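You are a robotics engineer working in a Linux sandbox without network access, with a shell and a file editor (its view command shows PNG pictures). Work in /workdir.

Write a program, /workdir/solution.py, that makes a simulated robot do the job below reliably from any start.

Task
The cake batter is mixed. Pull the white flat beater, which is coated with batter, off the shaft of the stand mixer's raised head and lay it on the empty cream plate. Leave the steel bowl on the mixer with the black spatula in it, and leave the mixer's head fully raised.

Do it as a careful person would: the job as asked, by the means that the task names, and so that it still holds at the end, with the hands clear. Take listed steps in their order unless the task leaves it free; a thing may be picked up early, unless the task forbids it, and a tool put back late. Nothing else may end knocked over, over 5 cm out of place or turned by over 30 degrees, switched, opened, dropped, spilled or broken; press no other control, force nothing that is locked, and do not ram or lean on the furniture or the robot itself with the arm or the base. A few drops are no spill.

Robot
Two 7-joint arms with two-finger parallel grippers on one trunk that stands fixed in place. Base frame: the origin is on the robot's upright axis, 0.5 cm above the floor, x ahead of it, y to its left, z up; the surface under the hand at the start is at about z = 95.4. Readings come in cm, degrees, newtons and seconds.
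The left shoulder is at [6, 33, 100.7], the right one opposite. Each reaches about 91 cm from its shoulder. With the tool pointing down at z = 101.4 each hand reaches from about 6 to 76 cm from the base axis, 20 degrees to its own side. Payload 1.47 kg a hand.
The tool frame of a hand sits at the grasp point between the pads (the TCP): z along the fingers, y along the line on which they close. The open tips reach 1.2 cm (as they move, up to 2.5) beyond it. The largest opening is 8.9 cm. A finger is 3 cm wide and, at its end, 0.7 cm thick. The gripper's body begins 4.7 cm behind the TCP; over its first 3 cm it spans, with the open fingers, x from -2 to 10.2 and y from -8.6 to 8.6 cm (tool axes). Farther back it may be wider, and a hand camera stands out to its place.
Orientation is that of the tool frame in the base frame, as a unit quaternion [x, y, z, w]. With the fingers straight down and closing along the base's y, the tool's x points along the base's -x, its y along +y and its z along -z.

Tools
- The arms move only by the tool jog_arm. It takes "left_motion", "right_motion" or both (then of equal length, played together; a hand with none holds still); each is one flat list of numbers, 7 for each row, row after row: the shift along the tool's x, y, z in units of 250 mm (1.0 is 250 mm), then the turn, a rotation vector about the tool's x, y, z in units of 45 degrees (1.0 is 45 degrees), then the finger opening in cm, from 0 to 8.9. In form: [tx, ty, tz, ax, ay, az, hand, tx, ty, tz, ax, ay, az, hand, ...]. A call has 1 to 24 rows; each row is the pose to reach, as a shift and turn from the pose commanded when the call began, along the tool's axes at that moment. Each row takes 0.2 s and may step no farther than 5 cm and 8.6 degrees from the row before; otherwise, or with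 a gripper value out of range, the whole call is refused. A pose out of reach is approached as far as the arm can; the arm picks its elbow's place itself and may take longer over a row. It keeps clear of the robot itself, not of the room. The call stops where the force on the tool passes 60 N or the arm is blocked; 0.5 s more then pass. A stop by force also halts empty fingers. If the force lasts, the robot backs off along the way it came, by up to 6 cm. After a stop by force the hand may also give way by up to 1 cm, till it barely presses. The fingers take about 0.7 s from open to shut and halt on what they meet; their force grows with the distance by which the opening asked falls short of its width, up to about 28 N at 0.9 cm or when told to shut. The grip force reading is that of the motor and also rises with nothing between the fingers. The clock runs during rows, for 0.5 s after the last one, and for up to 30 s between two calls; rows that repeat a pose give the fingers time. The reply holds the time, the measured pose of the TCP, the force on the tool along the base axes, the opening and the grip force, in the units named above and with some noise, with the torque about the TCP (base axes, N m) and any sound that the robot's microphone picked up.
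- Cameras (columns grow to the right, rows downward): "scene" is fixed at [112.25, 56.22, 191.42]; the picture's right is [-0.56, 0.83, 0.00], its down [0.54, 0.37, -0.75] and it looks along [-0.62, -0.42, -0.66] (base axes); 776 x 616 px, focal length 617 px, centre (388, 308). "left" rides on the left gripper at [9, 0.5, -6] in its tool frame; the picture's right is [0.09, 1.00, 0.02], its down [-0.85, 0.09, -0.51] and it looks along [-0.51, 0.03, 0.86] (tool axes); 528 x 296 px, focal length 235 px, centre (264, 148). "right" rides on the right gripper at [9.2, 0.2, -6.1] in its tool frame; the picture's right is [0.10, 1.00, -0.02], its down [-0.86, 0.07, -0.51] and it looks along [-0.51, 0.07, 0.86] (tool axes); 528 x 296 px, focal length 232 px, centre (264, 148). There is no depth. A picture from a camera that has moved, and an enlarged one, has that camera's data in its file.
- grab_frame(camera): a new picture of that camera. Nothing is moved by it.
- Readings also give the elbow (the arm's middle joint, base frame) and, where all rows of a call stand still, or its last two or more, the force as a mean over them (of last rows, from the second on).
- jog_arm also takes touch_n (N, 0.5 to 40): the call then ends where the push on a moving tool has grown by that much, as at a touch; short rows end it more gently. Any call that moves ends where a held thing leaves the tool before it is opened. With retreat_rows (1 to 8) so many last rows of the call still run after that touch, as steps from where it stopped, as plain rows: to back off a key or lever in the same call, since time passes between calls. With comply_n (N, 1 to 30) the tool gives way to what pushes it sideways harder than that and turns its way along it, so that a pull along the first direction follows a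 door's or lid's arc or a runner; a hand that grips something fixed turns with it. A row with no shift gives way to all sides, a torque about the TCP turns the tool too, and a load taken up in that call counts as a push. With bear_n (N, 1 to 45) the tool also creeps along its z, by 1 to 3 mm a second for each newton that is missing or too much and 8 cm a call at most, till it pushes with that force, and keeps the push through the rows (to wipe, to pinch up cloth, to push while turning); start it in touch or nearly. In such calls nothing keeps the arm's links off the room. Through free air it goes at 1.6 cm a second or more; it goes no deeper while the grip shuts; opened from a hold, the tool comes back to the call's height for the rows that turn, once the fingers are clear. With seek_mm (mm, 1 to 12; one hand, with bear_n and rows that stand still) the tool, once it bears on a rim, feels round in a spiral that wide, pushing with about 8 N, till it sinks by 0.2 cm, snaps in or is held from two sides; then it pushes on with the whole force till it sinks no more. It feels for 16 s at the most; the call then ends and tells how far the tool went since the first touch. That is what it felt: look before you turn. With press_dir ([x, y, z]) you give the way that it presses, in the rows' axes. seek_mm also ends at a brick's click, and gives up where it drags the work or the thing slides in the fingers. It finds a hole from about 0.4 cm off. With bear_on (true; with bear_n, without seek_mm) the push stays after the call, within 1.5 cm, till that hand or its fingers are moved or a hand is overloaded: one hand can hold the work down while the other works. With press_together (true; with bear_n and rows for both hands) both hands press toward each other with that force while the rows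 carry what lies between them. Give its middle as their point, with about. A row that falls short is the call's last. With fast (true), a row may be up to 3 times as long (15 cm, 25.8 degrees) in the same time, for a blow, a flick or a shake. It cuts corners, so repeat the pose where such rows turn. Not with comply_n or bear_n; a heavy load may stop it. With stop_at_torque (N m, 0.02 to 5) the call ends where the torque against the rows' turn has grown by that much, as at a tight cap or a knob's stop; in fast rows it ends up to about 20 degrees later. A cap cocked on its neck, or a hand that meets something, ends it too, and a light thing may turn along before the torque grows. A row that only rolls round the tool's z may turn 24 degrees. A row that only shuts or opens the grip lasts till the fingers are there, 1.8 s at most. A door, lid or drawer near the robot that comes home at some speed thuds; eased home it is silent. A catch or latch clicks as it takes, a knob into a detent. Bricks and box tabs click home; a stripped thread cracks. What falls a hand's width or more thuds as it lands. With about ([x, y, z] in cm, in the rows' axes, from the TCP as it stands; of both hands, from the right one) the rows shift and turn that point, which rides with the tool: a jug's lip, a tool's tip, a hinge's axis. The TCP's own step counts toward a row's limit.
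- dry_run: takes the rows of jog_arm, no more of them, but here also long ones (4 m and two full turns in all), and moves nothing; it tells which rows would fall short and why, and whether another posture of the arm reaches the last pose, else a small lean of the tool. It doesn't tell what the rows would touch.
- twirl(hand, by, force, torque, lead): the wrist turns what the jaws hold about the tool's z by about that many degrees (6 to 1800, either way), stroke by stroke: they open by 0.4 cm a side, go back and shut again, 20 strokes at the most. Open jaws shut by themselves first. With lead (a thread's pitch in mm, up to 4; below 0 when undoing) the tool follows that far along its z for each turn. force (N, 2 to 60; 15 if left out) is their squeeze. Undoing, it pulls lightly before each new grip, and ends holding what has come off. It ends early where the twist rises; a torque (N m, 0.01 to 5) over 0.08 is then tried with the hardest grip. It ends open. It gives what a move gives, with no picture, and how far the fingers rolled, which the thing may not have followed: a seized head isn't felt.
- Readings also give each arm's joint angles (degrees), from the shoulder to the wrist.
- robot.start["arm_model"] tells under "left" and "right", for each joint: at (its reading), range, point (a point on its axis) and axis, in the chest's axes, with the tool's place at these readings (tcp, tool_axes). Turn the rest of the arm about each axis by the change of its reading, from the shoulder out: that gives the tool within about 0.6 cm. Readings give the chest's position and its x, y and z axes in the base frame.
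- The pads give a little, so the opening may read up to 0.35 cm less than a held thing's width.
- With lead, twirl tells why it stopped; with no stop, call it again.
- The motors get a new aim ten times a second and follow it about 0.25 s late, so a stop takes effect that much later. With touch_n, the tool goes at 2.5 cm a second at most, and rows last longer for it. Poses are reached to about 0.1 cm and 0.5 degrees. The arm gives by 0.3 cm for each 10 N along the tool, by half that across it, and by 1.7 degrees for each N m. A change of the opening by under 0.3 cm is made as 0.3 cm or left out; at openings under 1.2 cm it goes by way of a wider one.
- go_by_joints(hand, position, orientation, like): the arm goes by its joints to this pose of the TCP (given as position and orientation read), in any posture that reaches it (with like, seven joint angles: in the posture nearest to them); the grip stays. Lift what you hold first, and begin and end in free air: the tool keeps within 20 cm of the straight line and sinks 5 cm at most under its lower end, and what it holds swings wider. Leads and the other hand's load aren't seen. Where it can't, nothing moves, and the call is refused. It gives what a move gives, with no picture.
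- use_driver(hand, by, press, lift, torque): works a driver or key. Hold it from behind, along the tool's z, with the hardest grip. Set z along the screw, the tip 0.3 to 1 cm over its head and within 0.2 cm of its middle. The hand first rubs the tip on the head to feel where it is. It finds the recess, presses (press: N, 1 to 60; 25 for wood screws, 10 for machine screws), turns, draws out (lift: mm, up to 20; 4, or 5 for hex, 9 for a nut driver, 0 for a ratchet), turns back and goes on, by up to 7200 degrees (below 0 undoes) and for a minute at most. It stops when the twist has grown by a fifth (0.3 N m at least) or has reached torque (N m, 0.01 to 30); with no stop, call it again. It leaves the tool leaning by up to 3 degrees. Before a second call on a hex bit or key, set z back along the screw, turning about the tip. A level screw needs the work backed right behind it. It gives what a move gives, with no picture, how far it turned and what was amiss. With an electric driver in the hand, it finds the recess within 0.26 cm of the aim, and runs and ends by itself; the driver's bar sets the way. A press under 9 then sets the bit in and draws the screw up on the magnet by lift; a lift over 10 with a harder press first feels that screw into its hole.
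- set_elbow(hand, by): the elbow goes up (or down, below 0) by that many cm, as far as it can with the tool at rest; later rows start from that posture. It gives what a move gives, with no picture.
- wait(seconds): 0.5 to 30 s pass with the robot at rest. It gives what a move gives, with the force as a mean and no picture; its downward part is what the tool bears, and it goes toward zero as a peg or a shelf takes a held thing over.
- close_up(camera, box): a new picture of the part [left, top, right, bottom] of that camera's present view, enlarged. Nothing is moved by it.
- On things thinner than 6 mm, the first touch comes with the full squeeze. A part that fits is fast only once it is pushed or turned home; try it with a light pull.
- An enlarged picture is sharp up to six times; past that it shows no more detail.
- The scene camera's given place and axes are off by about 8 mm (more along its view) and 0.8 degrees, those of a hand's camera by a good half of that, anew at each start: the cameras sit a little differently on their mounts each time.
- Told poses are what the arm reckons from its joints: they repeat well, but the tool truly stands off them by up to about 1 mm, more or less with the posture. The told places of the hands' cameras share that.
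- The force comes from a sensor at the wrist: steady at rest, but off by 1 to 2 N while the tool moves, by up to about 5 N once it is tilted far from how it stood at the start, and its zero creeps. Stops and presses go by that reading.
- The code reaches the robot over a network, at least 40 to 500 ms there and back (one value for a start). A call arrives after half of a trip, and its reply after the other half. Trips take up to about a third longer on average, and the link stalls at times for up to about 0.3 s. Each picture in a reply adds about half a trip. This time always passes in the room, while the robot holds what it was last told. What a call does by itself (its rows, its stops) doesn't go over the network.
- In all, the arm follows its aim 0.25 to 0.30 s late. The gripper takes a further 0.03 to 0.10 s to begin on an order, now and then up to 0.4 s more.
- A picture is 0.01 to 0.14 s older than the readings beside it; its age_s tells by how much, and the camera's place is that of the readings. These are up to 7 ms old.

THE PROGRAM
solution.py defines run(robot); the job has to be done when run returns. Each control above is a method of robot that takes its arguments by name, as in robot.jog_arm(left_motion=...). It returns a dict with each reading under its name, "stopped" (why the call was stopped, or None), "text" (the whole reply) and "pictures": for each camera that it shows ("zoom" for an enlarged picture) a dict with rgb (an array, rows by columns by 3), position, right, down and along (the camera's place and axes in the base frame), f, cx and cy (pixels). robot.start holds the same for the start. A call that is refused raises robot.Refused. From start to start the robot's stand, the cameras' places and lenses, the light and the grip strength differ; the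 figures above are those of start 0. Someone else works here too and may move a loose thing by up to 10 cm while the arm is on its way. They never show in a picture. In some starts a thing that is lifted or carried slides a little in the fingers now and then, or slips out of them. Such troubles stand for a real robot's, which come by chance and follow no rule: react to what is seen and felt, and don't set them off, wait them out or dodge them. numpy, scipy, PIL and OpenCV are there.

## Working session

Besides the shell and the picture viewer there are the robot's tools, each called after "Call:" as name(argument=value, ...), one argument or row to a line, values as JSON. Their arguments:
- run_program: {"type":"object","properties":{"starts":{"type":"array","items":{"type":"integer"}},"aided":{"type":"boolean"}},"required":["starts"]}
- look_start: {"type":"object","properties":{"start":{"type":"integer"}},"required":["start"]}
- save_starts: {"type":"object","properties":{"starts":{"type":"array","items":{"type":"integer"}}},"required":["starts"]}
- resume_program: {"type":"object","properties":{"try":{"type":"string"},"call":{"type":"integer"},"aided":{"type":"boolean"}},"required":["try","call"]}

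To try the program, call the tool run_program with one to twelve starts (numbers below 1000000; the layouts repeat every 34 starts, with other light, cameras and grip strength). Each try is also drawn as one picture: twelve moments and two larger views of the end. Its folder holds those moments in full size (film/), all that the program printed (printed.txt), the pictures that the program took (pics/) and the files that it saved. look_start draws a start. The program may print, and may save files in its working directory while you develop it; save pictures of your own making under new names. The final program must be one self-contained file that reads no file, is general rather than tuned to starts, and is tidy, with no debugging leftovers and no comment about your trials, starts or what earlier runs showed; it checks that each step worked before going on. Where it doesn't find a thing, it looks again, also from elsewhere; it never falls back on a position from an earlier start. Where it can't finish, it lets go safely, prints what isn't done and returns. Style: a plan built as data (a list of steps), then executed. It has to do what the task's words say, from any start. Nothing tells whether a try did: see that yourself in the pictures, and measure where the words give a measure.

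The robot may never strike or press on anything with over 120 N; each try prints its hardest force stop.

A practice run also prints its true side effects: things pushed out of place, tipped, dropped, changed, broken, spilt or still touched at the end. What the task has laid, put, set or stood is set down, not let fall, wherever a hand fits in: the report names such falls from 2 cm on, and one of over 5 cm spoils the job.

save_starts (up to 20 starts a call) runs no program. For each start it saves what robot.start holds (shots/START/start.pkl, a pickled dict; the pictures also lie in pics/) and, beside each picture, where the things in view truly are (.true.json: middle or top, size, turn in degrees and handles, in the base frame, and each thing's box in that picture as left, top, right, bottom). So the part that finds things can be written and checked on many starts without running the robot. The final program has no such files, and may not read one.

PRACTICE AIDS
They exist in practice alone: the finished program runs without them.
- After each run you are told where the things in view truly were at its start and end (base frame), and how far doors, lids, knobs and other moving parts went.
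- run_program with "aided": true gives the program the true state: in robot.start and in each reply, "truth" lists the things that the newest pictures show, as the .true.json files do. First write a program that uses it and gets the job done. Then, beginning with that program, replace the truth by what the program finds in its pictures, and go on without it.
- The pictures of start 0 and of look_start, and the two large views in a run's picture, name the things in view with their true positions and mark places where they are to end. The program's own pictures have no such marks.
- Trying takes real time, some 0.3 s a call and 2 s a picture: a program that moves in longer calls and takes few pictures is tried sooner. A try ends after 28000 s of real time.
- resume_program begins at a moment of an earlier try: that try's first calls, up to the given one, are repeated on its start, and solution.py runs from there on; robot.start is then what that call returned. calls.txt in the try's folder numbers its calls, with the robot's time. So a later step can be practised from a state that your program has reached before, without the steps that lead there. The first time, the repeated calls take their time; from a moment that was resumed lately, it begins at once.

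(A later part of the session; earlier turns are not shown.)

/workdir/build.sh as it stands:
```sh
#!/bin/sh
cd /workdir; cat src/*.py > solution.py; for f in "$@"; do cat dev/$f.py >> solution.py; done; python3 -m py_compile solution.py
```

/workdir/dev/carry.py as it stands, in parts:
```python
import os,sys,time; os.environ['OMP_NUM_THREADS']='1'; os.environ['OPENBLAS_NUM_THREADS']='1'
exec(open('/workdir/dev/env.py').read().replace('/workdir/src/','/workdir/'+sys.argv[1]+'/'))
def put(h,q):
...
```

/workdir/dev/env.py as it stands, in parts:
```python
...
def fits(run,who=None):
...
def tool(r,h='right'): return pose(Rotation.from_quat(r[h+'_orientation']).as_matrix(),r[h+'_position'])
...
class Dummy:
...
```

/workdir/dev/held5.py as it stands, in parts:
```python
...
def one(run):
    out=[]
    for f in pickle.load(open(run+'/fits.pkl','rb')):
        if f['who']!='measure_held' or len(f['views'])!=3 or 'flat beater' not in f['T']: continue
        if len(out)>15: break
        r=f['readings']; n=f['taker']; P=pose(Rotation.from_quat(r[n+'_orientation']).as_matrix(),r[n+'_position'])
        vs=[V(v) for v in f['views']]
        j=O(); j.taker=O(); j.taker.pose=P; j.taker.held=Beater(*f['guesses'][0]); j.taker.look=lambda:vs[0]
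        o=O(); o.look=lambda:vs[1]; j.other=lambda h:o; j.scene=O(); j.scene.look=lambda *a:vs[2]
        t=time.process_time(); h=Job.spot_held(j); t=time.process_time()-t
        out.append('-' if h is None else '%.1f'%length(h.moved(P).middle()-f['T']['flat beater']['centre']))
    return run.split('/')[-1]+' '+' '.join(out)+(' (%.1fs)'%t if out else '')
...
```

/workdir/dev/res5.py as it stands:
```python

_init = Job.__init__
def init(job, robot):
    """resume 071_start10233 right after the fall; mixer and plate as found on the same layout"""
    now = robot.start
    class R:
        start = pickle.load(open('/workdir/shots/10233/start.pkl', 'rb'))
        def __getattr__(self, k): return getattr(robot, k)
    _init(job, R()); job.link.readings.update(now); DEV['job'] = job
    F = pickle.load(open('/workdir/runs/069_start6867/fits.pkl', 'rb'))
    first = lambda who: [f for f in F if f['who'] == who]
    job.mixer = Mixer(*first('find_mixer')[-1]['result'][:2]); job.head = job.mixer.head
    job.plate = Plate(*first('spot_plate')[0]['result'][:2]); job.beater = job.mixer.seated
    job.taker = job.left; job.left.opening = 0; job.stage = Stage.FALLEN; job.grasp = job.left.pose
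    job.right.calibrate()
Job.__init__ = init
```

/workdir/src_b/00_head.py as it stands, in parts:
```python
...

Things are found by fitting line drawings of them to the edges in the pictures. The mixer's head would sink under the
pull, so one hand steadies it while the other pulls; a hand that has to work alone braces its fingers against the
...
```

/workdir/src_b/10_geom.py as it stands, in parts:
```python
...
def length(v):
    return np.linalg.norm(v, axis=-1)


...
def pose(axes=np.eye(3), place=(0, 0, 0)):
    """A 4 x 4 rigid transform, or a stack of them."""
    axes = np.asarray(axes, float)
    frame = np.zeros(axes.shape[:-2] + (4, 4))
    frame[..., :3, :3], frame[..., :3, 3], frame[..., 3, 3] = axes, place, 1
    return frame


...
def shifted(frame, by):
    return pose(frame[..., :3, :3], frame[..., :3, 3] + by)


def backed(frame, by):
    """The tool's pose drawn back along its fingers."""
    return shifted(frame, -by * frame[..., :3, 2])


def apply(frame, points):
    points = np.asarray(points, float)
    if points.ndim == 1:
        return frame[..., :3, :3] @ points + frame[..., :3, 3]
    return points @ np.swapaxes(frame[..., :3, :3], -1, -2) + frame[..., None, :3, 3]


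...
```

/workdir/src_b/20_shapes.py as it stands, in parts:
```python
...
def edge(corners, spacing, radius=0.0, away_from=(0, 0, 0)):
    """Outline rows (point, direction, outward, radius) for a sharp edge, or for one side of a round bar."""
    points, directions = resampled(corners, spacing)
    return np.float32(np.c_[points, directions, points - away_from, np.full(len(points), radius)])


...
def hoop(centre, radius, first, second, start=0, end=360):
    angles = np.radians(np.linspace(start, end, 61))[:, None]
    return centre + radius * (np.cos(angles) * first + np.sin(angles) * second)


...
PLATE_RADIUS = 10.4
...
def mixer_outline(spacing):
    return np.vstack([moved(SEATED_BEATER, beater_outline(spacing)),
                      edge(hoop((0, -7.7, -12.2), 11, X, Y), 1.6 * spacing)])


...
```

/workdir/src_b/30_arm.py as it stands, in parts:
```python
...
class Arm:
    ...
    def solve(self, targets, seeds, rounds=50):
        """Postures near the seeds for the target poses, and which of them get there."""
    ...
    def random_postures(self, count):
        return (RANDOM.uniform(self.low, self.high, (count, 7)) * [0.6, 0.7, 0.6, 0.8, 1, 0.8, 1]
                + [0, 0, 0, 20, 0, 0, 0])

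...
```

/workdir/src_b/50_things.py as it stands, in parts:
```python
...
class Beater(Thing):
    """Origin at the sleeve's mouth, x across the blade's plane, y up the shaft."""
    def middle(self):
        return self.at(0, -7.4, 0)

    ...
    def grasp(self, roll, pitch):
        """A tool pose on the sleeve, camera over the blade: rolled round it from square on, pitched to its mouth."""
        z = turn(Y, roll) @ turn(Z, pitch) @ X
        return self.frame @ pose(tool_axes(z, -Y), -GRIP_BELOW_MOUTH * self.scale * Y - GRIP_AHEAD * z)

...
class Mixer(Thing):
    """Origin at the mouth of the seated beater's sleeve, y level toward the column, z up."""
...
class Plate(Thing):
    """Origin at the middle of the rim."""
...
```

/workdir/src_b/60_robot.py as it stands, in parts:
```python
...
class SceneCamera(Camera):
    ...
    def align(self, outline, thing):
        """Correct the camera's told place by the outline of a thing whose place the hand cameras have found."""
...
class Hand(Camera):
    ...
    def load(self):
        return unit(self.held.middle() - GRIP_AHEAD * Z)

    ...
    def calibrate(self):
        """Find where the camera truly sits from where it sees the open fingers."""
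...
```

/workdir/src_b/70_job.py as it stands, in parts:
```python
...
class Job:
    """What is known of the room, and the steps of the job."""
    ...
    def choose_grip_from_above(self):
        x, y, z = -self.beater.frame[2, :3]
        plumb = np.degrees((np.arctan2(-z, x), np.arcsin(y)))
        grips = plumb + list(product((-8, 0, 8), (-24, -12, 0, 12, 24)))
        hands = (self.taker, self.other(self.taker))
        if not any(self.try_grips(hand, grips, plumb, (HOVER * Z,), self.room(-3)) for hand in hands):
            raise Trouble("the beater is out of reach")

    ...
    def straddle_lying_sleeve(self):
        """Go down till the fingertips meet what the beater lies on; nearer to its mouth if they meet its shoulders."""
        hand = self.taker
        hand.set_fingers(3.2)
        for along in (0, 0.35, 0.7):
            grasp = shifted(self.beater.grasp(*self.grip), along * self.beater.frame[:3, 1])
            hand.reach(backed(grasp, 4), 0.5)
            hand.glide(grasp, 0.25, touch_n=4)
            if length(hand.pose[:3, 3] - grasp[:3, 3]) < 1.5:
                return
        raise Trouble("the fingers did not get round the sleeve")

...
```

View /tmp/m.png

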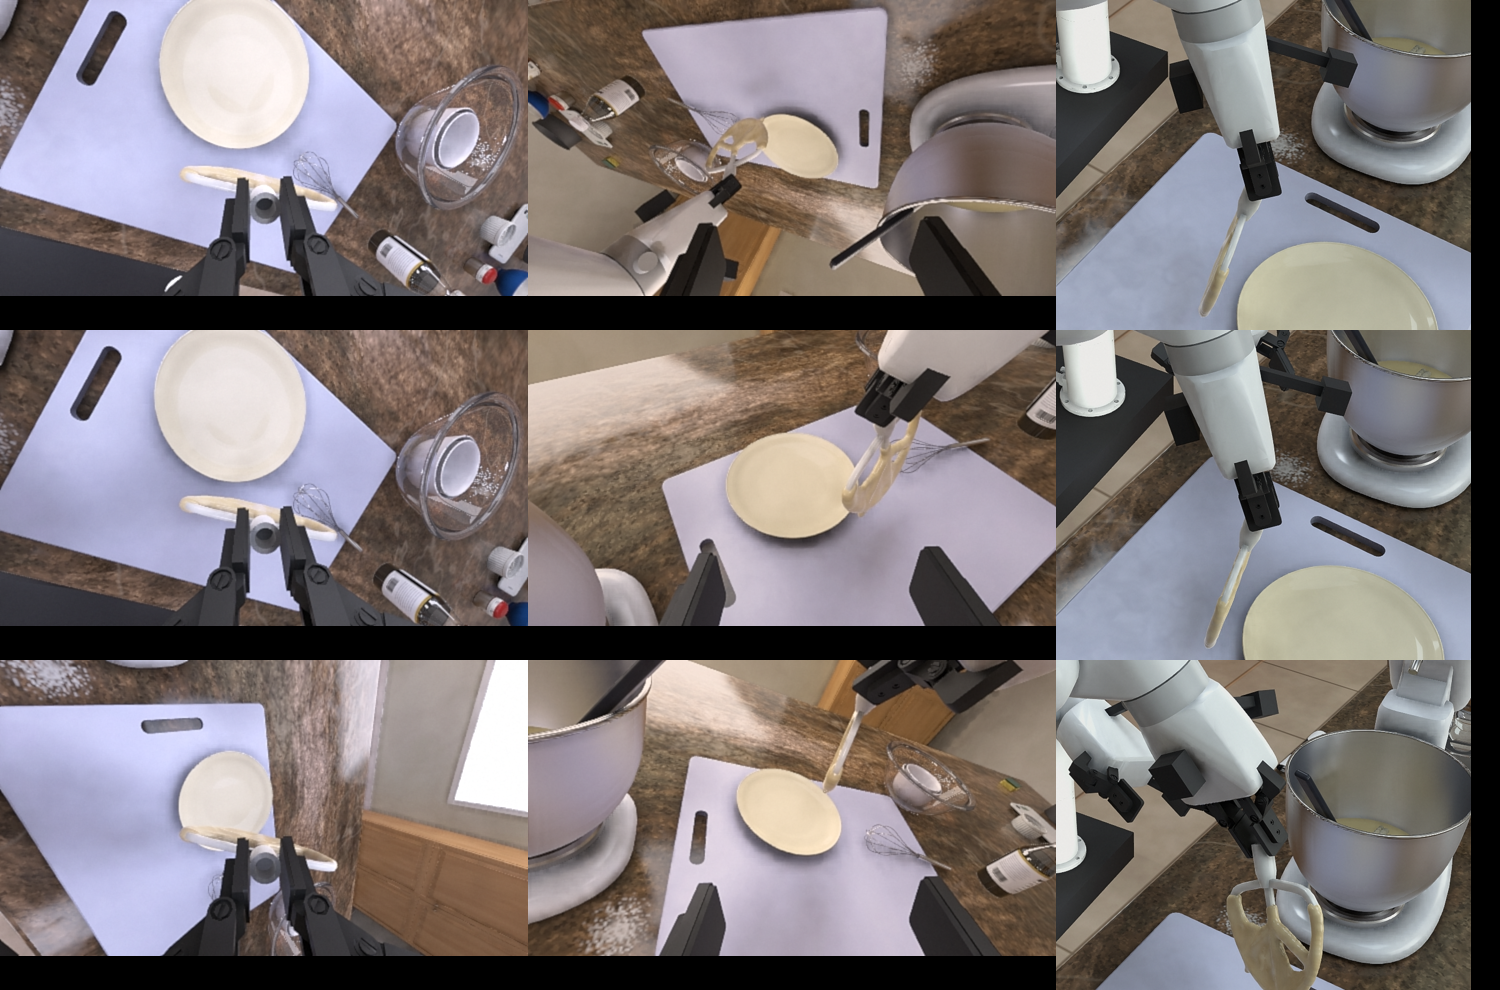

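```bash
cd /workdir && cat > /tmp/fix.py <<'E'
exec(open('/workdir/dev/env.py').read())
import json
def pic(n):
    d=json.load(open(f'/workdir/runs/071_start10233/pics/{n}.json')); d['rgb']=np.array(Image.open(f'/workdir/runs/071_start10233/pics/{n}.png').convert('RGB')); return d
r=Dummy(); r.start=pickle.load(open('/workdir/shots/10233/start.pkl','rb')); j=Job(r)
F=pickle.load(open('/workdir/runs/069_start6867/fits.pkl','rb')); first=lambda who:[f for f in F if f['who']==who]
j.mixer=Mixer(*first('find_mixer')[-1]['result'][:2]); j.plate=Plate(*first('spot_plate')[0]['result'][:2])
j.scene.picture=lambda:r.start['pictures']['scene']; j.left.picture=lambda:r.start['pictures']['left']
rim=hoop(apply(np.linalg.inv(j.mixer.frame),j.plate.place),PLATE_RADIUS*j.plate.scale,X,Y)
j.scene.align(np.vstack([mixer_outline(1),edge(rim/j.mixer.scale,1)]),j.mixer)
for n in ('010_left','036_left'):
    p=dict(r.start['pictures']['left'],rgb=pic(n)['rgb']); j.left.picture=lambda:p; j.left.calibrate()
print(j.scene.slack,j.left.slack,j.left.fix[:3,3],apply(j.scene.fix,j.plate.place)-j.plate.place)
pickle.dump((j.scene.fix,j.left.fix),open('/workdir/dev/fix10233.pkl','wb'))
import os
L=pickle.load(open('/workdir/runs/076_start10233/fits.pkl','rb')); L=[f for f in L if f['who']=='measure_held']
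for f in L:
    P=tool(f['readings'],'left'); v=f['views']
    v[1]['frame']=P@j.left.fix@np.linalg.inv(P)@v[1]['frame']; v[1]['slack']=0.2
    v[2]['frame']=j.scene.fix@v[2]['frame']; v[2]['slack']=0.5
os.makedirs('/workdir/dev/fixed076',exist_ok=True); pickle.dump(L,open('/workdir/dev/fixed076/fits.pkl','wb'))
E
python /tmp/fix.py; python - <<'E'
p='/workdir/dev/res5.py'; s=open(p).read()
s=s.replace("    job.right.calibrate()\n","    job.right.calibrate()\n    job.scene.fix, job.left.fix = pickle.load(open('/workdir/dev/fix10233.pkl', 'rb')); job.scene.slack, job.left.slack = 0.5, 0.2\n"); open(p,'w').write(s)
E
(python dev/held5.py src ../dev/fixed076 & python dev/held5.py src_b ../dev/fixed076 | sed 's/^/wider /'; wait)
```

```text
0.5 0.2 [ 0.05 -0.55 -0.17] [-0.39  0.92  0.83]
fixed076 0.4 0.3 0.3 0.2 - 0.2 0.3 - 0.3 - - - - 0.4 - - (2.6s)
wider fixed076 0.2 0.3 0.3 0.2 - 0.2 0.3 - 0.3 - - - - 0.3 - - (2.6s)
```

```bash
cd /workdir && rm -rf src_b && python - <<'E'
p='src/70_job.py'; s=open(p).read()
s=s.replace("for along in (0, 0.35, 0.7):","for along, short in ((0, 1.0), (0.3, 1.25), (0.6, 1.5)):").replace("if length(hand.pose[:3, 3] - grasp[:3, 3]) < 1.5:","if length(hand.pose[:3, 3] - grasp[:3, 3]) < short:")
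open(p,'w').write(s)
E
./build.sh wrap res5
```

```text
(no output)
```

Call:
resume_program(
  try="071_start10233",
  call=90,
  aided=true,
)

```text
start 10233: the program ran to its end; ended at 257 s after 121 calls; force stops 0; side effects: beater was dropped, not set down; picture: runs/077_start10233/film.png
truly, at the start (base frame, cm): flat beater middle [67.6, 20.9, 128.6], turned 50.0 degrees; cream side plate middle [73.4, -15.2, 100.3], turned 12.0 degrees; mixer head middle [67.0, 39.9, 132.0], turned to 57.0 degrees (shut 0.0, open 57.0); beater shaft middle [67.4, 27.9, 133.1], turned to -0.0 degrees (shut 0.0, open 360.0); mixer gear hub middle [67.4, 28.9, 135.7], turned to -0.0 degrees (shut 0.0, open 360.0); striped dish cloth middle [52.7, 53.8, 98.4], its own corners [[59.4, 45.3, 98.2], [59.6, 45.9, 98.3], [59.3, 46.0, 98.5], [58.7, 45.6, 98.7]], 26% lying open; rubber spatula middle [64.9, 12.8, 115.8], turned -109.0 degrees; wire whisk middle [63.2, -41.7, 100.8], turned 75.0 degrees; stand mixer middle [67.3, 29.4, 110.5], turned 92.0 degrees; steel mixing bowl middle [67.7, 19.4, 110.9], turned 84.0 degrees; plastic chopping board middle [64.4, -21.9, 98.7], turned 85.0 degrees; vanilla bottle cap middle [55.5, -67.5, 117.0], turned 149.0 degrees; mixer speed dial middle [74.6, 41.0, 133.8], turned to -0.0 degrees (shut 0.0, open 180.0); vanilla bottle middle [55.5, -67.5, 107.7], turned 149.0 degrees
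truly, at the end (base frame, cm): flat beater middle [72.9, -8.0, 101.7], turned 11.0 degrees; cream side plate middle [73.5, -15.1, 100.3], turned 12.0 degrees; plastic chopping board middle [64.4, -21.9, 98.7], turned 85.0 degrees; rubber spatula middle [64.9, 12.8, 115.8], turned -109.0 degrees; beater shaft middle [67.4, 27.9, 133.1], turned to 3.3 degrees (shut 0.0, open 360.0); mixer gear hub middle [67.4, 28.9, 135.7], turned to 1.4 degrees (shut 0.0, open 360.0); steel mixing bowl middle [67.7, 19.4, 110.9], turned 84.0 degrees; wire whisk middle [63.2, -41.7, 100.8], turned 75.0 degrees; mixer head middle [67.0, 39.9, 132.0], turned to 57.0 degrees (shut 0.0, open 57.0); stand mixer middle [67.3, 29.4, 110.5], turned 92.0 degrees; mixer speed dial middle [74.6, 41.0, 133.8], turned to 0.0 degrees (shut 0.0, open 180.0)
truly, parts that move: mixer head turns from 0 (shut) to 57 (open) degrees: 57 at the start, 57 to 57 on the way, 57 at the end; beater shaft turns from 0 (shut) to 360 (open) degrees: -0 at the start, -0 to 3.3 on the way, 3.3 at the end; mixer gear hub turns from 0 (shut) to 360 (open) degrees: -0 at the start, -0 to 1.4 on the way, 1.4 at the end; mixer speed dial turns from 0 (shut) to 180 (open) degrees: -0 at the start, -0 to -0 on the way, 0 at the end
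could not carry the beater to the plate: the beater slipped out of the fingers
could not choose a grip on it: the beater is out of reach
could not choose a grip on it: the beater is out of reach
could not choose a grip on it: the beater is out of reach
could not choose a grip on it: the beater is out of reach
could not choose a grip on it: the beater is out of reach
could not choose a grip on it: the beater is out of reach
could not choose a grip on it: the beater is out of reach
not done: the beater is not laid well on the plate
```

```bash
cd /workdir && ./build.sh; grep -E "IN|FIT (measure| )|TROUBLE|STEP (lower|reach|pick|carry|line|grip)|cpu.*\[|stopped" runs/077_start10233/dev_log.txt | sed -E 's/ M \[[^]]*\]//; s/stopped in row.*/STOP/; s/hop (right|left) ([0-9]+) \[[^]]*\]/hop \2/' | cut -c1-150 | sed -n 10,45p
```

```text
STEP lower the fingers round its sleeve t 176.0
    44 r [71.83, -10.5, 106.33] F [-0.4, 0.4, -0.1] w 3.25 0.2 IN [5.3 0.1 3. ] g [0.4 0.  0.9]
    45 r [72.05, -10.38, 106.03] F [-0.4, 0.3, 0.1] w 3.25 0.0 IN [5.4 0.1 2.7] g [0.4 0.  0.9]
    46 r [72.52, -10.06, 104.52] F [-0.6, 0.3, -0.6] w 3.25 0.1 IN [5.3 0.  1.1] g [0.4 0.  0.9] STOP
    47 r [72.24, -10.22, 106.0] F [-0.5, 0.3, -0.2] w 3.25 0.0 IN [5.7 0.  2.5] g [0.4 0.  0.9]
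    48 r [73.36, -9.41, 102.89] F [-0.3, 0.5, 0.5] w 3.25 0.0 IN [ 5.6 -0.1 -0.7] g [0.4 0.  0.9] STOP
STEP grip the sleeve again t 186.4
    49 r [73.35, -9.41, 102.93] F [0.0, 0.7, 2.3] w 1.99 21.1 IN [ 5.6 -0.1 -0.8] g [0.4 0.  0.9]
  cpu 0.0 [171.4   25.44]
STEP pick the beater up t 188.4
    50 r [73.37, -9.44, 111.85] F [-0.1, 0.3, -2.4] w 2.03 20.9 IN [ 6.3 -0.   1.3] g [0.4 0.  0.9]
  FIT measure_held [0.41 0.49 0.49] [0.14 0.06 0.11] tilt -0.1 yaw -0.6
  FIT   pitch 6 roll 13 grip at [ 0.88 -1.35  0.2 ]
STEP carry the beater to the plate t 192.7
   . 55 hop 1 [71.1, -10.11, 116.94] 2.03 IN [ 6.2 -0.1  2. ] g [0.4 0.2 0.9]
   . 56 hop 1 [68.4, -11.17, 122.05] 0.0 heard: thud stopped (right hand): the held thing left the tool; the comm
  TROUBLE the beater slipped out of the fingers
  FIT measure_beater [0.26 0.29] [ 1.04 -5.55 -3.42] tilt 7.8 yaw -66.8
  FIT measure_beater [0.83 0.79] [-0.79 -0.18  0.24] tilt -0.3 yaw -0.8
  FIT measure_beater [0.83 0.79] [-0.76 -0.1   0.3 ] tilt -0.3 yaw -0.6
  TROUBLE the beater is out of reach
  cpu 0.2 [171.4   25.44]
  FIT measure_beater [0.83 0.79] [-0.74 -0.14  0.28] tilt -0.3 yaw -0.7
  TROUBLE the beater is out of reach
  cpu 0.2 [171.4   25.44]
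  FIT measure_beater [0.83 0.79] [-0.73 -0.14  0.27] tilt -0.3 yaw -0.6
  TROUBLE the beater is out of reach
  cpu 0.2 [171.4   25.44]
  FIT measure_beater [0.83 0.79] [-0.73 -0.14  0.28] tilt -0.3 yaw -0.6
  TROUBLE the beater is out of reach
  cpu 0.2 [171.4   25.44]
  FIT measure_beater [0.83 0.79] [-0.74 -0.14  0.28] tilt -0.3 yaw -0.6
  TROUBLE the beater is out of reach
  cpu 0.2 [171.4   25.44]
  FIT measure_beater [0.83 0.79] [-0.73 -0.14  0.27] tilt -0.3 yaw -0.6
  TROUBLE the beater is out of reach
```

```bash
cd /workdir && cat > /tmp/r.py <<'E'
exec(open('/workdir/dev/env.py').read())
r=Dummy(); r.start=pickle.load(open('/workdir/shots/10233/start.pkl','rb')); j=Job(r)
F=pickle.load(open('/workdir/runs/069_start6867/fits.pkl','rb')); first=lambda who:[f for f in F if f['who']==who]
j.mixer=Mixer(*first('find_mixer')[-1]['result'][:2]); j.plate=Plate(*first('spot_plate')[0]['result'][:2]); j.head=j.mixer.head
G=[f for f in pickle.load(open('/workdir/runs/077_start10233/fits.pkl','rb')) if f['who']=='measure_beater']
for g in (G[2],G[-1]):
  b=Beater(*g['result'][:2]); print('mouth',b.place,'mid',b.middle(),'n',b.frame[:3,0])
  x,y,z=-b.frame[2,:3]; plumb=np.degrees((np.arctan2(-z,x),np.arcsin(y))); print(plumb)
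  for hand in (j.right,j.left):
    for dr in (-16,-8,0,8,16):
      out=[]
      for dp in (-24,-18,-12,-6,0,6,12,18,24):
        gr=b.grasp(*(plumb+(dr,dp))); e=[]
        for P in (gr,backed(gr,7),backed(gr,15),shifted(gr,9*Z)):
            q,ok=hand.arm.solve(P,hand.arm.random_postures(30)); e.append('%2d'%q[ok,3].max() if ok.any() else ' -')
        out.append('%d:'%dp+','.join(e).replace(' ',''))
      print(hand.name,dr,' '.join(out))
E
python /tmp/r.py
```

```text
mouth [ 74.63  -7.9  101.96] mid [ 68.76 -12.63 102.15] n [ 0.11 -0.1   0.99]
[171.4    1.44]
right -16 -24:-,-,-,- -18:-,-,-,- -12:-,-,-,- -6:-,-,-,- 0:-,-,-,- 6:38,-,-,- 12:59,51,-,- 18:71,70,63,50 24:81,82,80,65
right -8 -24:-,-,-,- -18:-,-,-,- -12:-,-,-,- -6:-,-,-,- 0:-,-,-,- 6:-,-,-,- 12:51,37,-,- 18:66,62,50,38 24:77,77,73,59
right 0 -24:-,-,-,- -18:-,-,-,- -12:-,-,-,- -6:-,-,-,- 0:-,-,-,- 6:-,-,-,- 12:40,-,-,- 18:60,53,31,- 24:72,71,64,51
right 8 -24:-,-,-,- -18:-,-,-,- -12:-,-,-,- -6:-,-,-,- 0:-,-,-,- 6:-,-,-,- 12:-,-,-,- 18:53,41,-,- 24:67,63,54,42
right 16 -24:-,-,-,- -18:-,-,-,- -12:-,-,-,- -6:-,-,-,- 0:-,-,-,- 6:-,-,-,- 12:-,-,-,- 18:44,-,-,- 24:62,56,39,26
left -16 -24:-,-,-,- -18:-,-,-,- -12:-,-,-,- -6:-,-,-,- 0:-,-,-,- 6:-,-,-,- 12:-,-,-,- 18:-,-,-,- 24:-,-,-,-
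left -8 -24:-,-,-,- -18:-,-,-,- -12:-,-,-,- -6:-,-,-,- 0:-,-,-,- 6:-,-,-,- 12:-,-,-,- 18:-,-,-,- 24:-,-,-,-
left 0 -24:-,-,-,- -18:-,-,-,- -12:-,-,-,- -6:-,-,-,- 0:-,-,-,- 6:-,-,-,- 12:-,-,-,- 18:-,-,-,- 24:-,-,-,-
left 8 -24:-,-,-,- -18:-,-,-,- -12:-,-,-,- -6:-,-,-,- 0:-,-,-,- 6:-,-,-,- 12:-,-,-,- 18:-,-,-,- 24:-,-,-,-
left 16 -24:-,-,-,- -18:-,-,-,- -12:-,-,-,- -6:-,-,-,- 0:-,-,-,- 6:-,-,-,- 12:-,-,-,- 18:-,-,-,- 24:-,-,-,-
mouth [ 73.97 -15.36 101.74] mid [ 72.62  -7.98 102.43] n [-0.01  0.09 -1.  ]
[-0.56  5.27]
right -16 -24:-,-,-,- -18:-,-,-,- -12:-,-,-,- -6:-,-,-,- 0:-,-,-,- 6:-,-,-,- 12:-,-,-,- 18:-,-,-,- 24:-,-,-,-
right -8 -24:-,-,-,- -18:-,-,-,- -12:-,-,-,- -6:-,-,-,- 0:-,-,-,- 6:-,-,-,- 12:-,-,-,- 18:-,-,-,- 24:-,-,-,-
right 0 -24:-,-,-,- -18:-,-,-,- -12:-,-,-,- -6:-,-,-,- 0:-,-,-,- 6:-,-,-,- 12:-,-,-,- 18:-,-,-,- 24:-,-,-,-
right 8 -24:45,-,-,- -18:43,-,-,- -12:41,-,-,- -6:38,-,-,- 0:34,-,-,- 6:25,-,-,- 12:-,-,-,- 18:-,-,-,- 24:-,-,-,-
right 16 -24:66,61,47,42 -18:66,61,46,40 -12:66,60,44,37 -6:64,58,41,33 0:63,56,35,- 6:61,53,-,- 12:58,48,-,- 18:55,43,-,- 24:51,33,-,-
left -16 -24:-,-,-,- -18:-,-,-,- -12:-,-,-,- -6:-,-,-,- 0:-,-,-,- 6:-,-,-,- 12:-,-,-,- 18:-,-,-,- 24:-,-,-,-
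left -8 -24:-,-,-,- -18:-,-,-,- -12:-,-,-,- -6:-,-,-,- 0:-,-,-,- 6:-,-,-,- 12:-,-,-,- 18:-,-,-,- 24:-,-,-,-
left 0 -24:-,-,-,- -18:-,-,-,- -12:-,-,-,- -6:-,-,-,- 0:-,-,-,- 6:-,-,-,- 12:-,-,-,- 18:-,-,-,- 24:-,-,-,-
left 8 -24:-,-,-,- -18:-,-,-,- -12:-,-,-,- -6:-,-,-,- 0:-,-,-,- 6:-,-,-,- 12:-,-,-,- 18:-,-,-,- 24:-,-,-,-
left 16 -24:-,-,-,- -18:-,-,-,- -12:-,-,-,- -6:-,-,-,- 0:-,-,-,- 6:-,-,-,- 12:-,-,-,- 18:-,-,-,- 24:-,-,-,-
```

```bash
cd /workdir && sed -i 's/product((-8, 0, 8), (-24, -12, 0, 12, 24))/product(range(-16, 17, 8), range(-24, 25, 6))/' src/70_job.py && cat > dev/modes.py <<'E'
MODES = {10206: 'on', 10211: 'rim', 10214: 'drop', 10223: 'on', 10218: 'on', 10221: 'drop'}
E
./build.sh wrap modes inject
```

```text
(no output)
```

Call:
run_program(
  starts=[10206,10211,10214,10223,10218,10221],
  aided=true,
)

```text
start 10206: the program ran to its end; ended at 233 s after 162 calls; force stops 0; side effects: beater was dropped, not set down; picture: runs/078_start10206/film.png
truly, at the start (base frame, cm): flat beater middle [57.1, 12.1, 115.8], turned 59.0 degrees; cream side plate middle [67.5, -19.3, 90.5], turned -169.0 degrees; glass jar lid middle [51.8, 58.2, 121.1], turned 93.0 degrees; ring biscuit middle [44.9, 54.1, 104.5], turned 21.0 degrees; ring biscuit middle [43.8, 58.2, 103.9], turned 0.0 degrees; ring biscuit middle [45.8, 60.9, 104.3], turned 97.0 degrees; ring biscuit middle [47.7, 51.6, 103.9], turned 58.0 degrees; ring biscuit middle [44.4, 62.5, 103.7], turned -121.0 degrees; ring biscuit middle [46.2, 55.3, 102.7], turned 81.0 degrees; ring biscuit middle [45.7, 59.4, 103.2], turned 144.0 degrees; ring biscuit middle [48.8, 55.8, 104.3], turned 89.0 degrees; ring biscuit middle [44.5, 54.5, 101.1], turned -136.0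 degrees; ring biscuit middle [50.3, 56.7, 105.3], turned 115.0 degrees; ring biscuit middle [51.9, 52.8, 105.4], turned 89.0 degrees; ring biscuit middle [49.6, 52.1, 102.8], turned 123.0 degrees; ring biscuit middle [44.1, 59.7, 100.4], turned 177.0 degrees
truly, at the end (base frame, cm): flat beater middle [67.5, -19.6, 91.0], turned 15.0 degrees; cream side plate middle [67.1, -20.6, 90.5], turned -157.0 degrees; beater shaft middle [55.9, 18.3, 119.9], turned to 2.0 degrees (shut 0.0, open 360.0); mixer gear hub middle [55.7, 19.2, 122.2], turned to 0.8 degrees (shut 0.0, open 360.0); rubber spatula middle [55.9, 4.6, 104.3], turned -99.0 degrees; steel mixing bowl middle [57.4, 10.8, 99.9], turned 93.0 degrees; mixer head middle [53.8, 28.9, 118.8], turned to 57.0 degrees (shut 0.0, open 57.0); mixer speed dial middle [60.4, 30.9, 120.5], turned to 0.0 degrees (shut 0.0, open 180.0); plastic chopping board middle [60.6, -26.2, 89.0], turned 94.0 degrees; stand mixer middle [55.5, 19.6, 99.5], turned 101.0 degrees; wire whisk middle [62.7, -44.7, 91.0], turned 95.0 degrees
truly, parts that move: mixer gear hub turns from 0 (shut) to 360 (open) degrees: 0 at the start, 0 to 1 on the way, 0.8 at the end; beater shaft turns from 0 (shut) to 360 (open) degrees: 0 at the start, 0 to 2.3 on the way, 2 at the end; mixer head turns from 0 (shut) to 57 (open) degrees: 57 at the start, 57 to 57 on the way, 57 at the end; mixer speed dial turns from 0 (shut) to 180 (open) degrees: 0 at the start, 0 to 0 on the way, 0 at the end
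could not carry the beater to the plate: the beater slipped out of the fingers
done: the beater lies on the plate

start 10211: the program ran to its end; ended at 377 s after 299 calls; force stops 0; side effects: none; picture: runs/078_start10211/film.png
truly, at the start (base frame, cm): flat beater middle [57.0, 9.3, 113.9], turned 50.0 degrees; cream side plate middle [60.9, -23.5, 89.1], turned 66.0 degrees; glass jar lid middle [58.6, 54.6, 122.3], turned 84.0 degrees; ring biscuit middle [50.6, 51.3, 104.4], turned 12.0 degrees; ring biscuit middle [50.0, 55.9, 103.8], turned -9.0 degrees; ring biscuit middle [53.1, 48.2, 103.8], turned 49.0 degrees; ring biscuit middle [52.1, 52.5, 102.5], turned 72.0 degrees; ring biscuit middle [52.6, 58.4, 104.2], turned 88.0 degrees; ring biscuit middle [50.1, 51.9, 100.8], turned -145.0 degrees; ring biscuit middle [51.4, 60.4, 103.6], turned -130.0 degrees; ring biscuit middle [52.3, 56.8, 103.0], turned 135.0 degrees; ring biscuit middle [55.0, 52.5, 104.2], turned 80.0 degrees; ring biscuit middle [56.7, 53.3, 105.3], turned 106.0 degrees; ring biscuit middle [50.6, 57.5, 100.0], turned 168.0 degrees; ring biscuit middle [57.8, 48.8, 105.4], turned 80.0 degrees; ring biscuit middle [55.2, 48.5, 102.6], turned 114.0 degrees
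truly, at the end (base frame, cm): flat beater middle [61.2, -24.1, 89.5], turned -75.0 degrees; cream side plate middle [60.9, -23.7, 89.1], turned 67.0 degrees; rubber spatula middle [54.7, 2.2, 102.6], turned -108.0 degrees; beater shaft middle [56.8, 15.4, 117.9], turned to 2.4 degrees (shut 0.0, open 360.0); mixer gear hub middle [56.7, 16.4, 120.2], turned to 1.0 degrees (shut 0.0, open 360.0); steel mixing bowl middle [57.1, 8.0, 98.3], turned 84.0 degrees; mixer head middle [56.4, 26.1, 116.9], turned to 57.0 degrees (shut 0.0, open 57.0); stand mixer middle [56.6, 16.8, 98.0], turned 92.0 degrees; plastic chopping board middle [54.5, -28.4, 87.6], turned 85.0 degrees; mixer speed dial middle [63.0, 27.0, 118.5], turned to 0.0 degrees (shut 0.0, open 180.0); wire whisk middle [52.1, -43.6, 89.8], turned 69.0 degrees
truly, parts that move: mixer head turns from 0 (shut) to 57 (open) degrees: 57 at the start, 57 to 57 on the way, 57 at the end; mixer gear hub turns from 0 (shut) to 360 (open) degrees: -0 at the start, -0 to 1 on the way, 1 at the end; mixer speed dial turns from 0 (shut) to 180 (open) degrees: -0 at the start, -0 to -0 on the way, 0 at the end; beater shaft turns from 0 (shut) to 360 (open) degrees: -0 at the start, -0.1 to 2.4 on the way, 2.4 at the end
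could not carry the beater to the plate: the beater slipped out of the fingers
could not see it lie on the plate: it is off the plate's middle
could not grip the sleeve again: the fingers did not close on the sleeve
done: the beater lies on the plate

start 10214: the program ran to its end; ended at 316 s after 188 calls; force stops 0; side effects: none; picture: runs/078_start10214/film.png
truly, at the start (base frame, cm): flat beater middle [51.1, 10.5, 112.7], turned 54.0 degrees; cream side plate middle [58.0, -21.5, 88.1], turned 88.0 degrees; mixer gear hub middle [50.4, 17.5, 119.0], turned to 0.0 degrees (shut 0.0, open 360.0); beater shaft middle [50.5, 16.6, 116.7], turned to 0.0 degrees (shut 0.0, open 360.0); mixer head middle [49.4, 27.1, 115.7], turned to 57.0 degrees (shut 0.0, open 57.0); mixer speed dial middle [55.9, 28.4, 117.3], turned to -0.0 degrees (shut 0.0, open 180.0); rubber spatula middle [49.3, 3.3, 101.6], turned -105.0 degrees; steel mixing bowl middle [51.3, 9.2, 97.3], turned 88.0 degrees; stand mixer middle [50.3, 17.9, 96.9], turned 96.0 degrees; ring biscuit middle [48.6, 46.0, 101.6], turned -147.0 degrees; ring biscuit middle [45.0, 49.1, 102.2], turned 52.0 degrees; ring biscuit middle [49.1, 48.4, 102.3], turned 90.0 degrees; ring biscuit middle [49.5, 49.9, 103.7], turned 84.0 degrees; ring biscuit middle [47.0, 49.4, 101.0], turned 118.0 degrees; ring biscuit middle [45.8, 48.4, 98.7], turned -117.0 degrees
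truly, at the end (base frame, cm): flat beater middle [58.0, -21.6, 88.6], turned 164.0 degrees; cream side plate middle [58.3, -21.2, 88.1], turned 88.0 degrees; beater shaft middle [50.4, 16.6, 116.7], turned to 3.8 degrees (shut 0.0, open 360.0); mixer gear hub middle [50.4, 17.5, 119.0], turned to 1.6 degrees (shut 0.0, open 360.0); rubber spatula middle [49.3, 3.4, 101.5], turned -105.0 degrees; steel mixing bowl middle [51.2, 9.2, 97.3], turned 88.0 degrees; mixer head middle [49.4, 27.1, 115.7], turned to 57.0 degrees (shut 0.0, open 57.0); mixer speed dial middle [55.9, 28.4, 117.3], turned to 0.0 degrees (shut 0.0, open 180.0); plastic chopping board middle [51.0, -26.9, 86.6], turned 89.0 degrees; stand mixer middle [50.2, 17.9, 96.9], turned 96.0 degrees; wire whisk middle [51.6, -46.8, 88.7], turned 48.0 degrees
truly, parts that move: mixer gear hub turns from 0 (shut) to 360 (open) degrees: 0 at the start, -0.2 to 1.6 on the way, 1.6 at the end; beater shaft turns from 0 (shut) to 360 (open) degrees: 0 at the start, -0.5 to 3.9 on the way, 3.8 at the end; mixer head turns from 0 (shut) to 57 (open) degrees: 57 at the start, 57 to 57 on the way, 57 at the end; mixer speed dial turns from 0 (shut) to 180 (open) degrees: -0 at the start, -0 to -0 on the way, 0 at the end
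could not carry the beater to the plate: the beater slipped out of the fingers
could not lower it onto the plate: the beater met something on its way down
done: the beater lies on the plate

start 10223: the program ran to its end; ended at 336 s after 265 calls; force stops 0; side effects: whisk was pushed out of place; beater was dropped, not set down; picture: runs/078_start10223/film.png
truly, at the start (base frame, cm): flat beater middle [51.2, 15.8, 113.1], turned 62.0 degrees; cream side plate middle [62.3, -15.9, 88.5], turned 51.0 degrees; glass jar lid middle [44.1, 60.5, 117.7], turned 96.0 degrees; ring biscuit middle [37.7, 56.3, 101.8], turned 23.0 degrees; ring biscuit middle [36.4, 60.2, 101.3], turned 2.0 degrees; ring biscuit middle [40.5, 54.0, 101.3], turned 60.0 degrees; ring biscuit middle [38.3, 62.8, 101.6], turned 100.0 degrees; ring biscuit middle [41.4, 58.1, 101.6], turned 91.0 degrees; ring biscuit middle [42.7, 59.0, 102.6], turned 117.0 degrees; ring biscuit middle [38.8, 57.6, 100.1], turned 83.0 degrees; ring biscuit middle [38.3, 61.4, 100.6], turned 146.0 degrees; ring biscuit middle [44.5, 55.3, 102.7], turned 92.0 degrees; ring biscuit middle [36.9, 64.3, 101.1], turned -118.0 degrees; ring biscuit middle [37.3, 56.7, 98.6], turned -134.0 degrees; ring biscuit middle [44.3, 53.9, 101.5], turned 98.0 degrees; ring biscuit middle [42.3, 54.6, 100.2], turned 125.0 degrees
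truly, at the end (base frame, cm): flat beater middle [62.4, -15.8, 89.0], turned -30.0 degrees; cream side plate middle [61.9, -16.4, 88.5], turned 50.0 degrees; beater shaft middle [49.7, 21.8, 117.1], turned to 2.9 degrees (shut 0.0, open 360.0); mixer gear hub middle [49.6, 22.7, 119.4], turned to 1.2 degrees (shut 0.0, open 360.0); rubber spatula middle [50.4, 8.5, 101.9], turned -97.0 degrees; steel mixing bowl middle [51.5, 14.6, 97.6], turned 96.0 degrees; mixer head middle [47.3, 32.1, 116.1], turned to 57.0 degrees (shut 0.0, open 57.0); mixer speed dial middle [53.6, 34.3, 117.7], turned to 0.0 degrees (shut 0.0, open 180.0); stand mixer middle [49.4, 23.1, 97.3], turned 104.0 degrees; plastic chopping board middle [56.2, -21.3, 87.0], turned 97.0 degrees; wire whisk middle [56.5, -41.3, 89.0], turned 66.0 degrees; vanilla bottle cap middle [53.1, -58.9, 104.1], turned 144.0 degrees
truly, parts that move: mixer head turns from 0 (shut) to 57 (open) degrees: 57 at the start, 57 to 57 on the way, 57 at the end; mixer gear hub turns from 0 (shut) to 360 (open) degrees: 0 at the start, -0.1 to 1.3 on the way, 1.2 at the end; mixer speed dial turns from 0 (shut) to 180 (open) degrees: 0 at the start, 0 to 0 on the way, 0 at the end; beater shaft turns from 0 (shut) to 360 (open) degrees: 0 at the start, -0.2 to 3.1 on the way, 2.9 at the end
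could not carry the beater to the plate: the beater slipped out of the fingers
could not carry the beater to the plate: the beater slipped out of the fingers
could not lower the fingers round its sleeve: the right hand did not get where it was sent
done: the beater lies on the plate

start 10218: the program ran to its end; ended at 245 s after 160 calls; force stops 0; side effects: beater was dropped, not set down; picture: runs/078_start10218/film.png
truly, at the start (base frame, cm): flat beater middle [66.7, 17.6, 126.4], turned 52.0 degrees; cream side plate middle [75.8, -19.1, 98.6], turned 8.0 degrees; mixer head middle [65.5, 36.4, 129.7], turned to 57.0 degrees (shut 0.0, open 57.0); beater shaft middle [66.3, 24.5, 130.9], turned to 0.0 degrees (shut 0.0, open 360.0); mixer gear hub middle [66.2, 25.5, 133.5], turned to 0.0 degrees (shut 0.0, open 360.0); striped dish cloth middle [50.9, 49.5, 96.6], its own corners [[57.8, 41.4, 96.4], [58.0, 42.1, 96.5], [57.7, 42.1, 96.7], [57.1, 41.7, 96.9]], 26% lying open; vanilla bottle cap middle [46.4, -68.5, 114.9], turned 93.0 degrees; stand mixer middle [66.1, 26.0, 108.5], turned 94.0 degrees; wire whisk middle [62.7, -42.6, 99.4], turned 71.0 degrees; rubber spatula middle [64.3, 9.5, 113.8], turned -107.0 degrees; steel mixing bowl middle [66.8, 16.1, 108.9], turned 86.0 degrees; mixer speed dial middle [72.9, 37.7, 131.6], turned to 0.0 degrees (shut 0.0, open 180.0); plastic chopping board middle [65.0, -24.7, 96.9], turned 87.0 degrees; vanilla bottle middle [46.4, -68.5, 105.8], turned 93.0 degrees; ring biscuit middle [63.0, 61.4, 109.4], turned -119.0 degrees; ring biscuit middle [59.2, 65.7, 110.0], turned -144.0 degrees
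truly, at the end (base frame, cm): flat beater middle [76.6, -18.3, 98.9], turned 14.0 degrees; cream side plate middle [76.1, -18.5, 98.6], turned 9.0 degrees; mixer gear hub middle [66.2, 25.5, 133.5], turned to -3.6 degrees (shut 0.0, open 360.0); plastic chopping board middle [65.0, -24.7, 96.9], turned 87.0 degrees; beater shaft middle [66.4, 24.5, 130.9], turned to -8.5 degrees (shut 0.0, open 360.0); mixer head middle [65.5, 36.4, 129.7], turned to 57.0 degrees (shut 0.0, open 57.0); wire whisk middle [62.7, -42.6, 99.4], turned 71.0 degrees; mixer speed dial middle [72.9, 37.7, 131.6], turned to 0.0 degrees (shut 0.0, open 180.0); rubber spatula middle [64.3, 9.6, 113.7], turned -107.0 degrees; steel mixing bowl middle [66.8, 16.1, 108.9], turned 86.0 degrees
truly, parts that move: mixer head turns from 0 (shut) to 57 (open) degrees: 57 at the start, 57 to 57 on the way, 57 at the end; beater shaft turns from 0 (shut) to 360 (open) degrees: 0 at the start, -8.5 to 5.3 on the way, -8.5 at the end; mixer gear hub turns from 0 (shut) to 360 (open) degrees: 0 at the start, -3.6 to 2.2 on the way, -3.6 at the end; mixer speed dial turns from 0 (shut) to 180 (open) degrees: 0 at the start, 0 to 0 on the way, 0 at the end
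could not carry the beater to the plate: the beater slipped out of the fingers
could not choose a grip on it: the beater is out of reach
could not choose a grip on it: the beater is out of reach
could not choose a grip on it: the beater is out of reach
could not choose a grip on it: the beater is out of reach
could not choose a grip on it: the beater is out of reach
could not choose a grip on it: the beater is out of reach
could not choose a grip on it: the beater is out of reach
not done: the beater is not laid well on the plate

start 10221: the program ran to its end; ended at 222 s after 176 calls; force stops 0; side effects: whisk was pushed out of place; picture: runs/078_start10221/film.png
truly, at the start (base frame, cm): flat beater middle [61.5, 26.0, 128.8], turned 61.0 degrees; cream side plate middle [75.3, -9.0, 100.6], turned 157.0 degrees; mixer head middle [57.3, 44.6, 132.2], turned to 57.0 degrees (shut 0.0, open 57.0); beater shaft middle [60.0, 32.8, 133.4], turned to -0.0 degrees (shut 0.0, open 360.0); mixer gear hub middle [59.7, 33.8, 136.0], turned to -0.0 degrees (shut 0.0, open 360.0); stand mixer middle [59.5, 34.3, 110.7], turned 103.0 degrees; rubber spatula middle [60.4, 17.6, 116.1], turned -98.0 degrees; steel mixing bowl middle [61.9, 24.6, 111.1], turned 95.0 degrees; striped dish cloth middle [40.6, 55.4, 98.6], its own corners [[48.8, 48.4, 98.4], [48.8, 49.1, 98.6], [48.5, 49.1, 98.8], [48.1, 48.6, 99.0]], 26% lying open; mixer speed dial middle [64.5, 47.1, 134.1], turned to 0.0 degrees (shut 0.0, open 180.0); ring biscuit middle [53.7, 65.6, 116.8], turned -140.0 degrees; ring biscuit middle [50.0, 68.0, 113.3], turned -110.0 degrees; wire whisk middle [67.1, -34.1, 101.4], turned 80.0 degrees; ring biscuit middle [45.5, 71.7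, 118.1], turned 22.0 degrees; ring biscuit middle [53.9, 68.5, 117.6], turned 97.0 degrees; ring biscuit middle [44.9, 72.2, 114.0], turned -135.0 degrees
truly, at the end (base frame, cm): flat beater middle [75.8, -9.0, 100.9], turned -1.0 degrees; cream side plate middle [75.4, -9.0, 100.6], turned 156.0 degrees; rubber spatula middle [60.4, 17.6, 116.0], turned -98.0 degrees; beater shaft middle [59.9, 32.8, 133.4], turned to 9.2 degrees (shut 0.0, open 360.0); mixer gear hub middle [59.7, 33.8, 136.0], turned to 3.8 degrees (shut 0.0, open 360.0); steel mixing bowl middle [61.9, 24.6, 111.1], turned 95.0 degrees; plastic chopping board middle [66.6, -16.6, 98.9], turned 96.0 degrees; mixer head middle [57.3, 44.6, 132.2], turned to 57.0 degrees (shut 0.0, open 57.0); stand mixer middle [59.5, 34.3, 110.7], turned 103.0 degrees; mixer speed dial middle [64.5, 47.1, 134.1], turned to 0.0 degrees (shut 0.0, open 180.0); wire whisk middle [78.1, -46.3, 100.4], turned 17.0 degrees
truly, parts that move: mixer head turns from 0 (shut) to 57 (open) degrees: 57 at the start, 57 to 57 on the way, 57 at the end; beater shaft turns from 0 (shut) to 360 (open) degrees: -0 at the start, -0.8 to 10 on the way, 9.2 at the end; mixer gear hub turns from 0 (shut) to 360 (open) degrees: -0 at the start, -0.3 to 4.2 on the way, 3.8 at the end; mixer speed dial turns from 0 (shut) to 180 (open) degrees: 0 at the start, 0 to 0 on the way, 0 at the end
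could not carry the beater to the plate: the beater slipped out of the fingers
done: the beater lies on the plate
```

```bash
cd /workdir && ./build.sh; for s in 10223 10221; do echo == $s; grep -nE "TROUBLE|cpu.*\[|pitch" runs/078_start$s/dev_log.txt | cut -c1-140; done; for s in 10223 10221; do echo == $s; grep -B9 -A2 -m1 "MOVED wire" runs/078_start$s/dev_log.txt | sed -E 's/ M \[[^]]*\]//; s/stopped in row.*/STOP/; s/hop (right|left) ([0-9]+) \[[^]]*\]/hop \2/' | cut -c1-140; done
```

```text
== 10223
1:TROUBLE? MODE on /workdir/runs/078_start10223
77:  FIT   pitch 7 roll 29 grip at [-0.05 -1.39  0.12]
87:TROUBLE? DROP [-0.1  -0.01  0.  ]
110:  cpu 0.4 [ 2.05 -4.97]
152:  cpu 0.0 [ 2.05 -4.97]
158:  FIT   pitch -59 roll 10 grip at [-0.34  0.    0.2 ]
161:  TROUBLE? MOVED cream side plate [62.3, -15.9, 88.5] [61.9, -16.4, 88.6] t 206.8
163:  TROUBLE the beater slipped out of the fingers
166:  TROUBLE? MOVED wire whisk [54.9, -39.8, 89.0] [54.8, -40.4, 88.9] t 208.6
180:  cpu 0.4 [0.41 6.17]
197:  TROUBLE? MOVED wire whisk [54.8, -40.4, 88.9] [54.8, -40.2, 89.5] t 245.5
199:  TROUBLE the right hand did not get where it was sent
201:  TROUBLE? MOVED wire whisk [54.8, -40.2, 89.5] [55.7, -40.9, 89.1] t 246.7
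203:  TROUBLE? MOVED wire whisk [55.7, -40.9, 89.1] [56.4, -41.2, 89.0] t 247.8
215:  cpu 0.4 [0.21 6.26]
237:  cpu 0.0 [0.21 6.26]
243:  FIT   pitch -13 roll 9 grip at [-0.84 -1.31  0.28]
250:  FIT   pitch -13 roll 9 grip at [-0.77 -1.28  0.28]
== 10221
1:TROUBLE? MODE drop /workdir/runs/078_start10221
83:  FIT   pitch 12 roll 30 grip at [-0.3  -1.77  0.21]
94:TROUBLE? DROP [ -9.53 -12.4    0.  ]
95:  TROUBLE? MOVED wire whisk [67.1, -34.1, 101.4] [78.1, -46.3, 100.4] t 121.0
114:  cpu 0.3 [ 6.83 -0.83]
142:  cpu 0.0 [ 6.83 -0.83]
148:  FIT   pitch -4 roll 7 grip at [-0.73 -1.43  0.06]
156:  FIT   pitch -3 roll 8 grip at [-0.79 -1.43  0.05]
== 10223
  FIT measure_held [0.56 0.52 0.05] [ 0.08 -0.11 -0.24] tilt -1.0 yaw -0.5
  FIT   pitch -59 roll 10 grip at [-0.34  0.    0.2 ]
  cpu 2.6 
STEP carry the beater to the plate t 202.0
  TROUBLE? MOVED cream side plate [62.3, -15.9, 88.5] [61.9, -16.4, 88.6] t 206.8
   . 154 hop 0 [59.35, -22.8, 116.06] 0.0 heard: thud, thud stopped (right hand): the held thing left the tool; the comm
  TROUBLE the beater slipped out of the fingers
  cpu 0.2 
STEP find the fallen beater t 206.8
  TROUBLE? MOVED wire whisk [54.9, -39.8, 89.0] [54.8, -40.4, 88.9] t 208.6
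    155 r [59.28, -22.75, 115.99] F [-0.2, -0.1, 0.0] w 8.88 0.0
   . 156 hop 1 [53.04, -20.02, 119.22] 8.88
== 10221
   . 82 hop 1 [62.53, 18.0, 143.8] 2.03 IN [5.7 0.  0. ] g [ 0.6  0.8 -0.1]
   . 83 hop 2 [63.29, 9.47, 151.06] 2.03 IN [ 5.7  0.  -0. ] g [ 0.6  0.8 -0.2]
   . 84 hop 3 [69.28, 2.36, 144.55] 2.03 IN [5.7 0.  0. ] g [0.9 0.4 0.1]
   . 85 hop 3 [72.88, -4.27, 136.4] 2.03 IN [5.6 0.  0. ] g [ 0.9 -0.1  0.3]
   . 86 hop 3 [73.81, -9.88, 127.8] 2.03 IN [5.7 0.  0. ] g [ 0.7 -0.4  0.6]
   . 87 hop 2 [72.29, -13.73, 120.04] 2.03 IN [ 5.6  0.1 -0. ] g [ 0.3 -0.5  0.8]
  cpu 4.1 
    88 r [62.77, -26.23, 120.01] F [-0.2, -0.2, -2.2] w 2.03 27.9 IN [ 5.6 -0.  -0. ] g [ 0.3 -0.5  0.8]
TROUBLE? DROP [ -9.53 -12.4    0.  ]
  TROUBLE? MOVED wire whisk [67.1, -34.1, 101.4] [78.1, -46.3, 100.4] t 121.0
    89 r [62.8, -26.23, 119.92] F [-0.2, -0.3, -0.1] w 5.95 0.0 heard: thud
    90 r [62.78, -26.18, 119.92] F [-0.2, -0.1, 0.0] w 0.0 19.8
```

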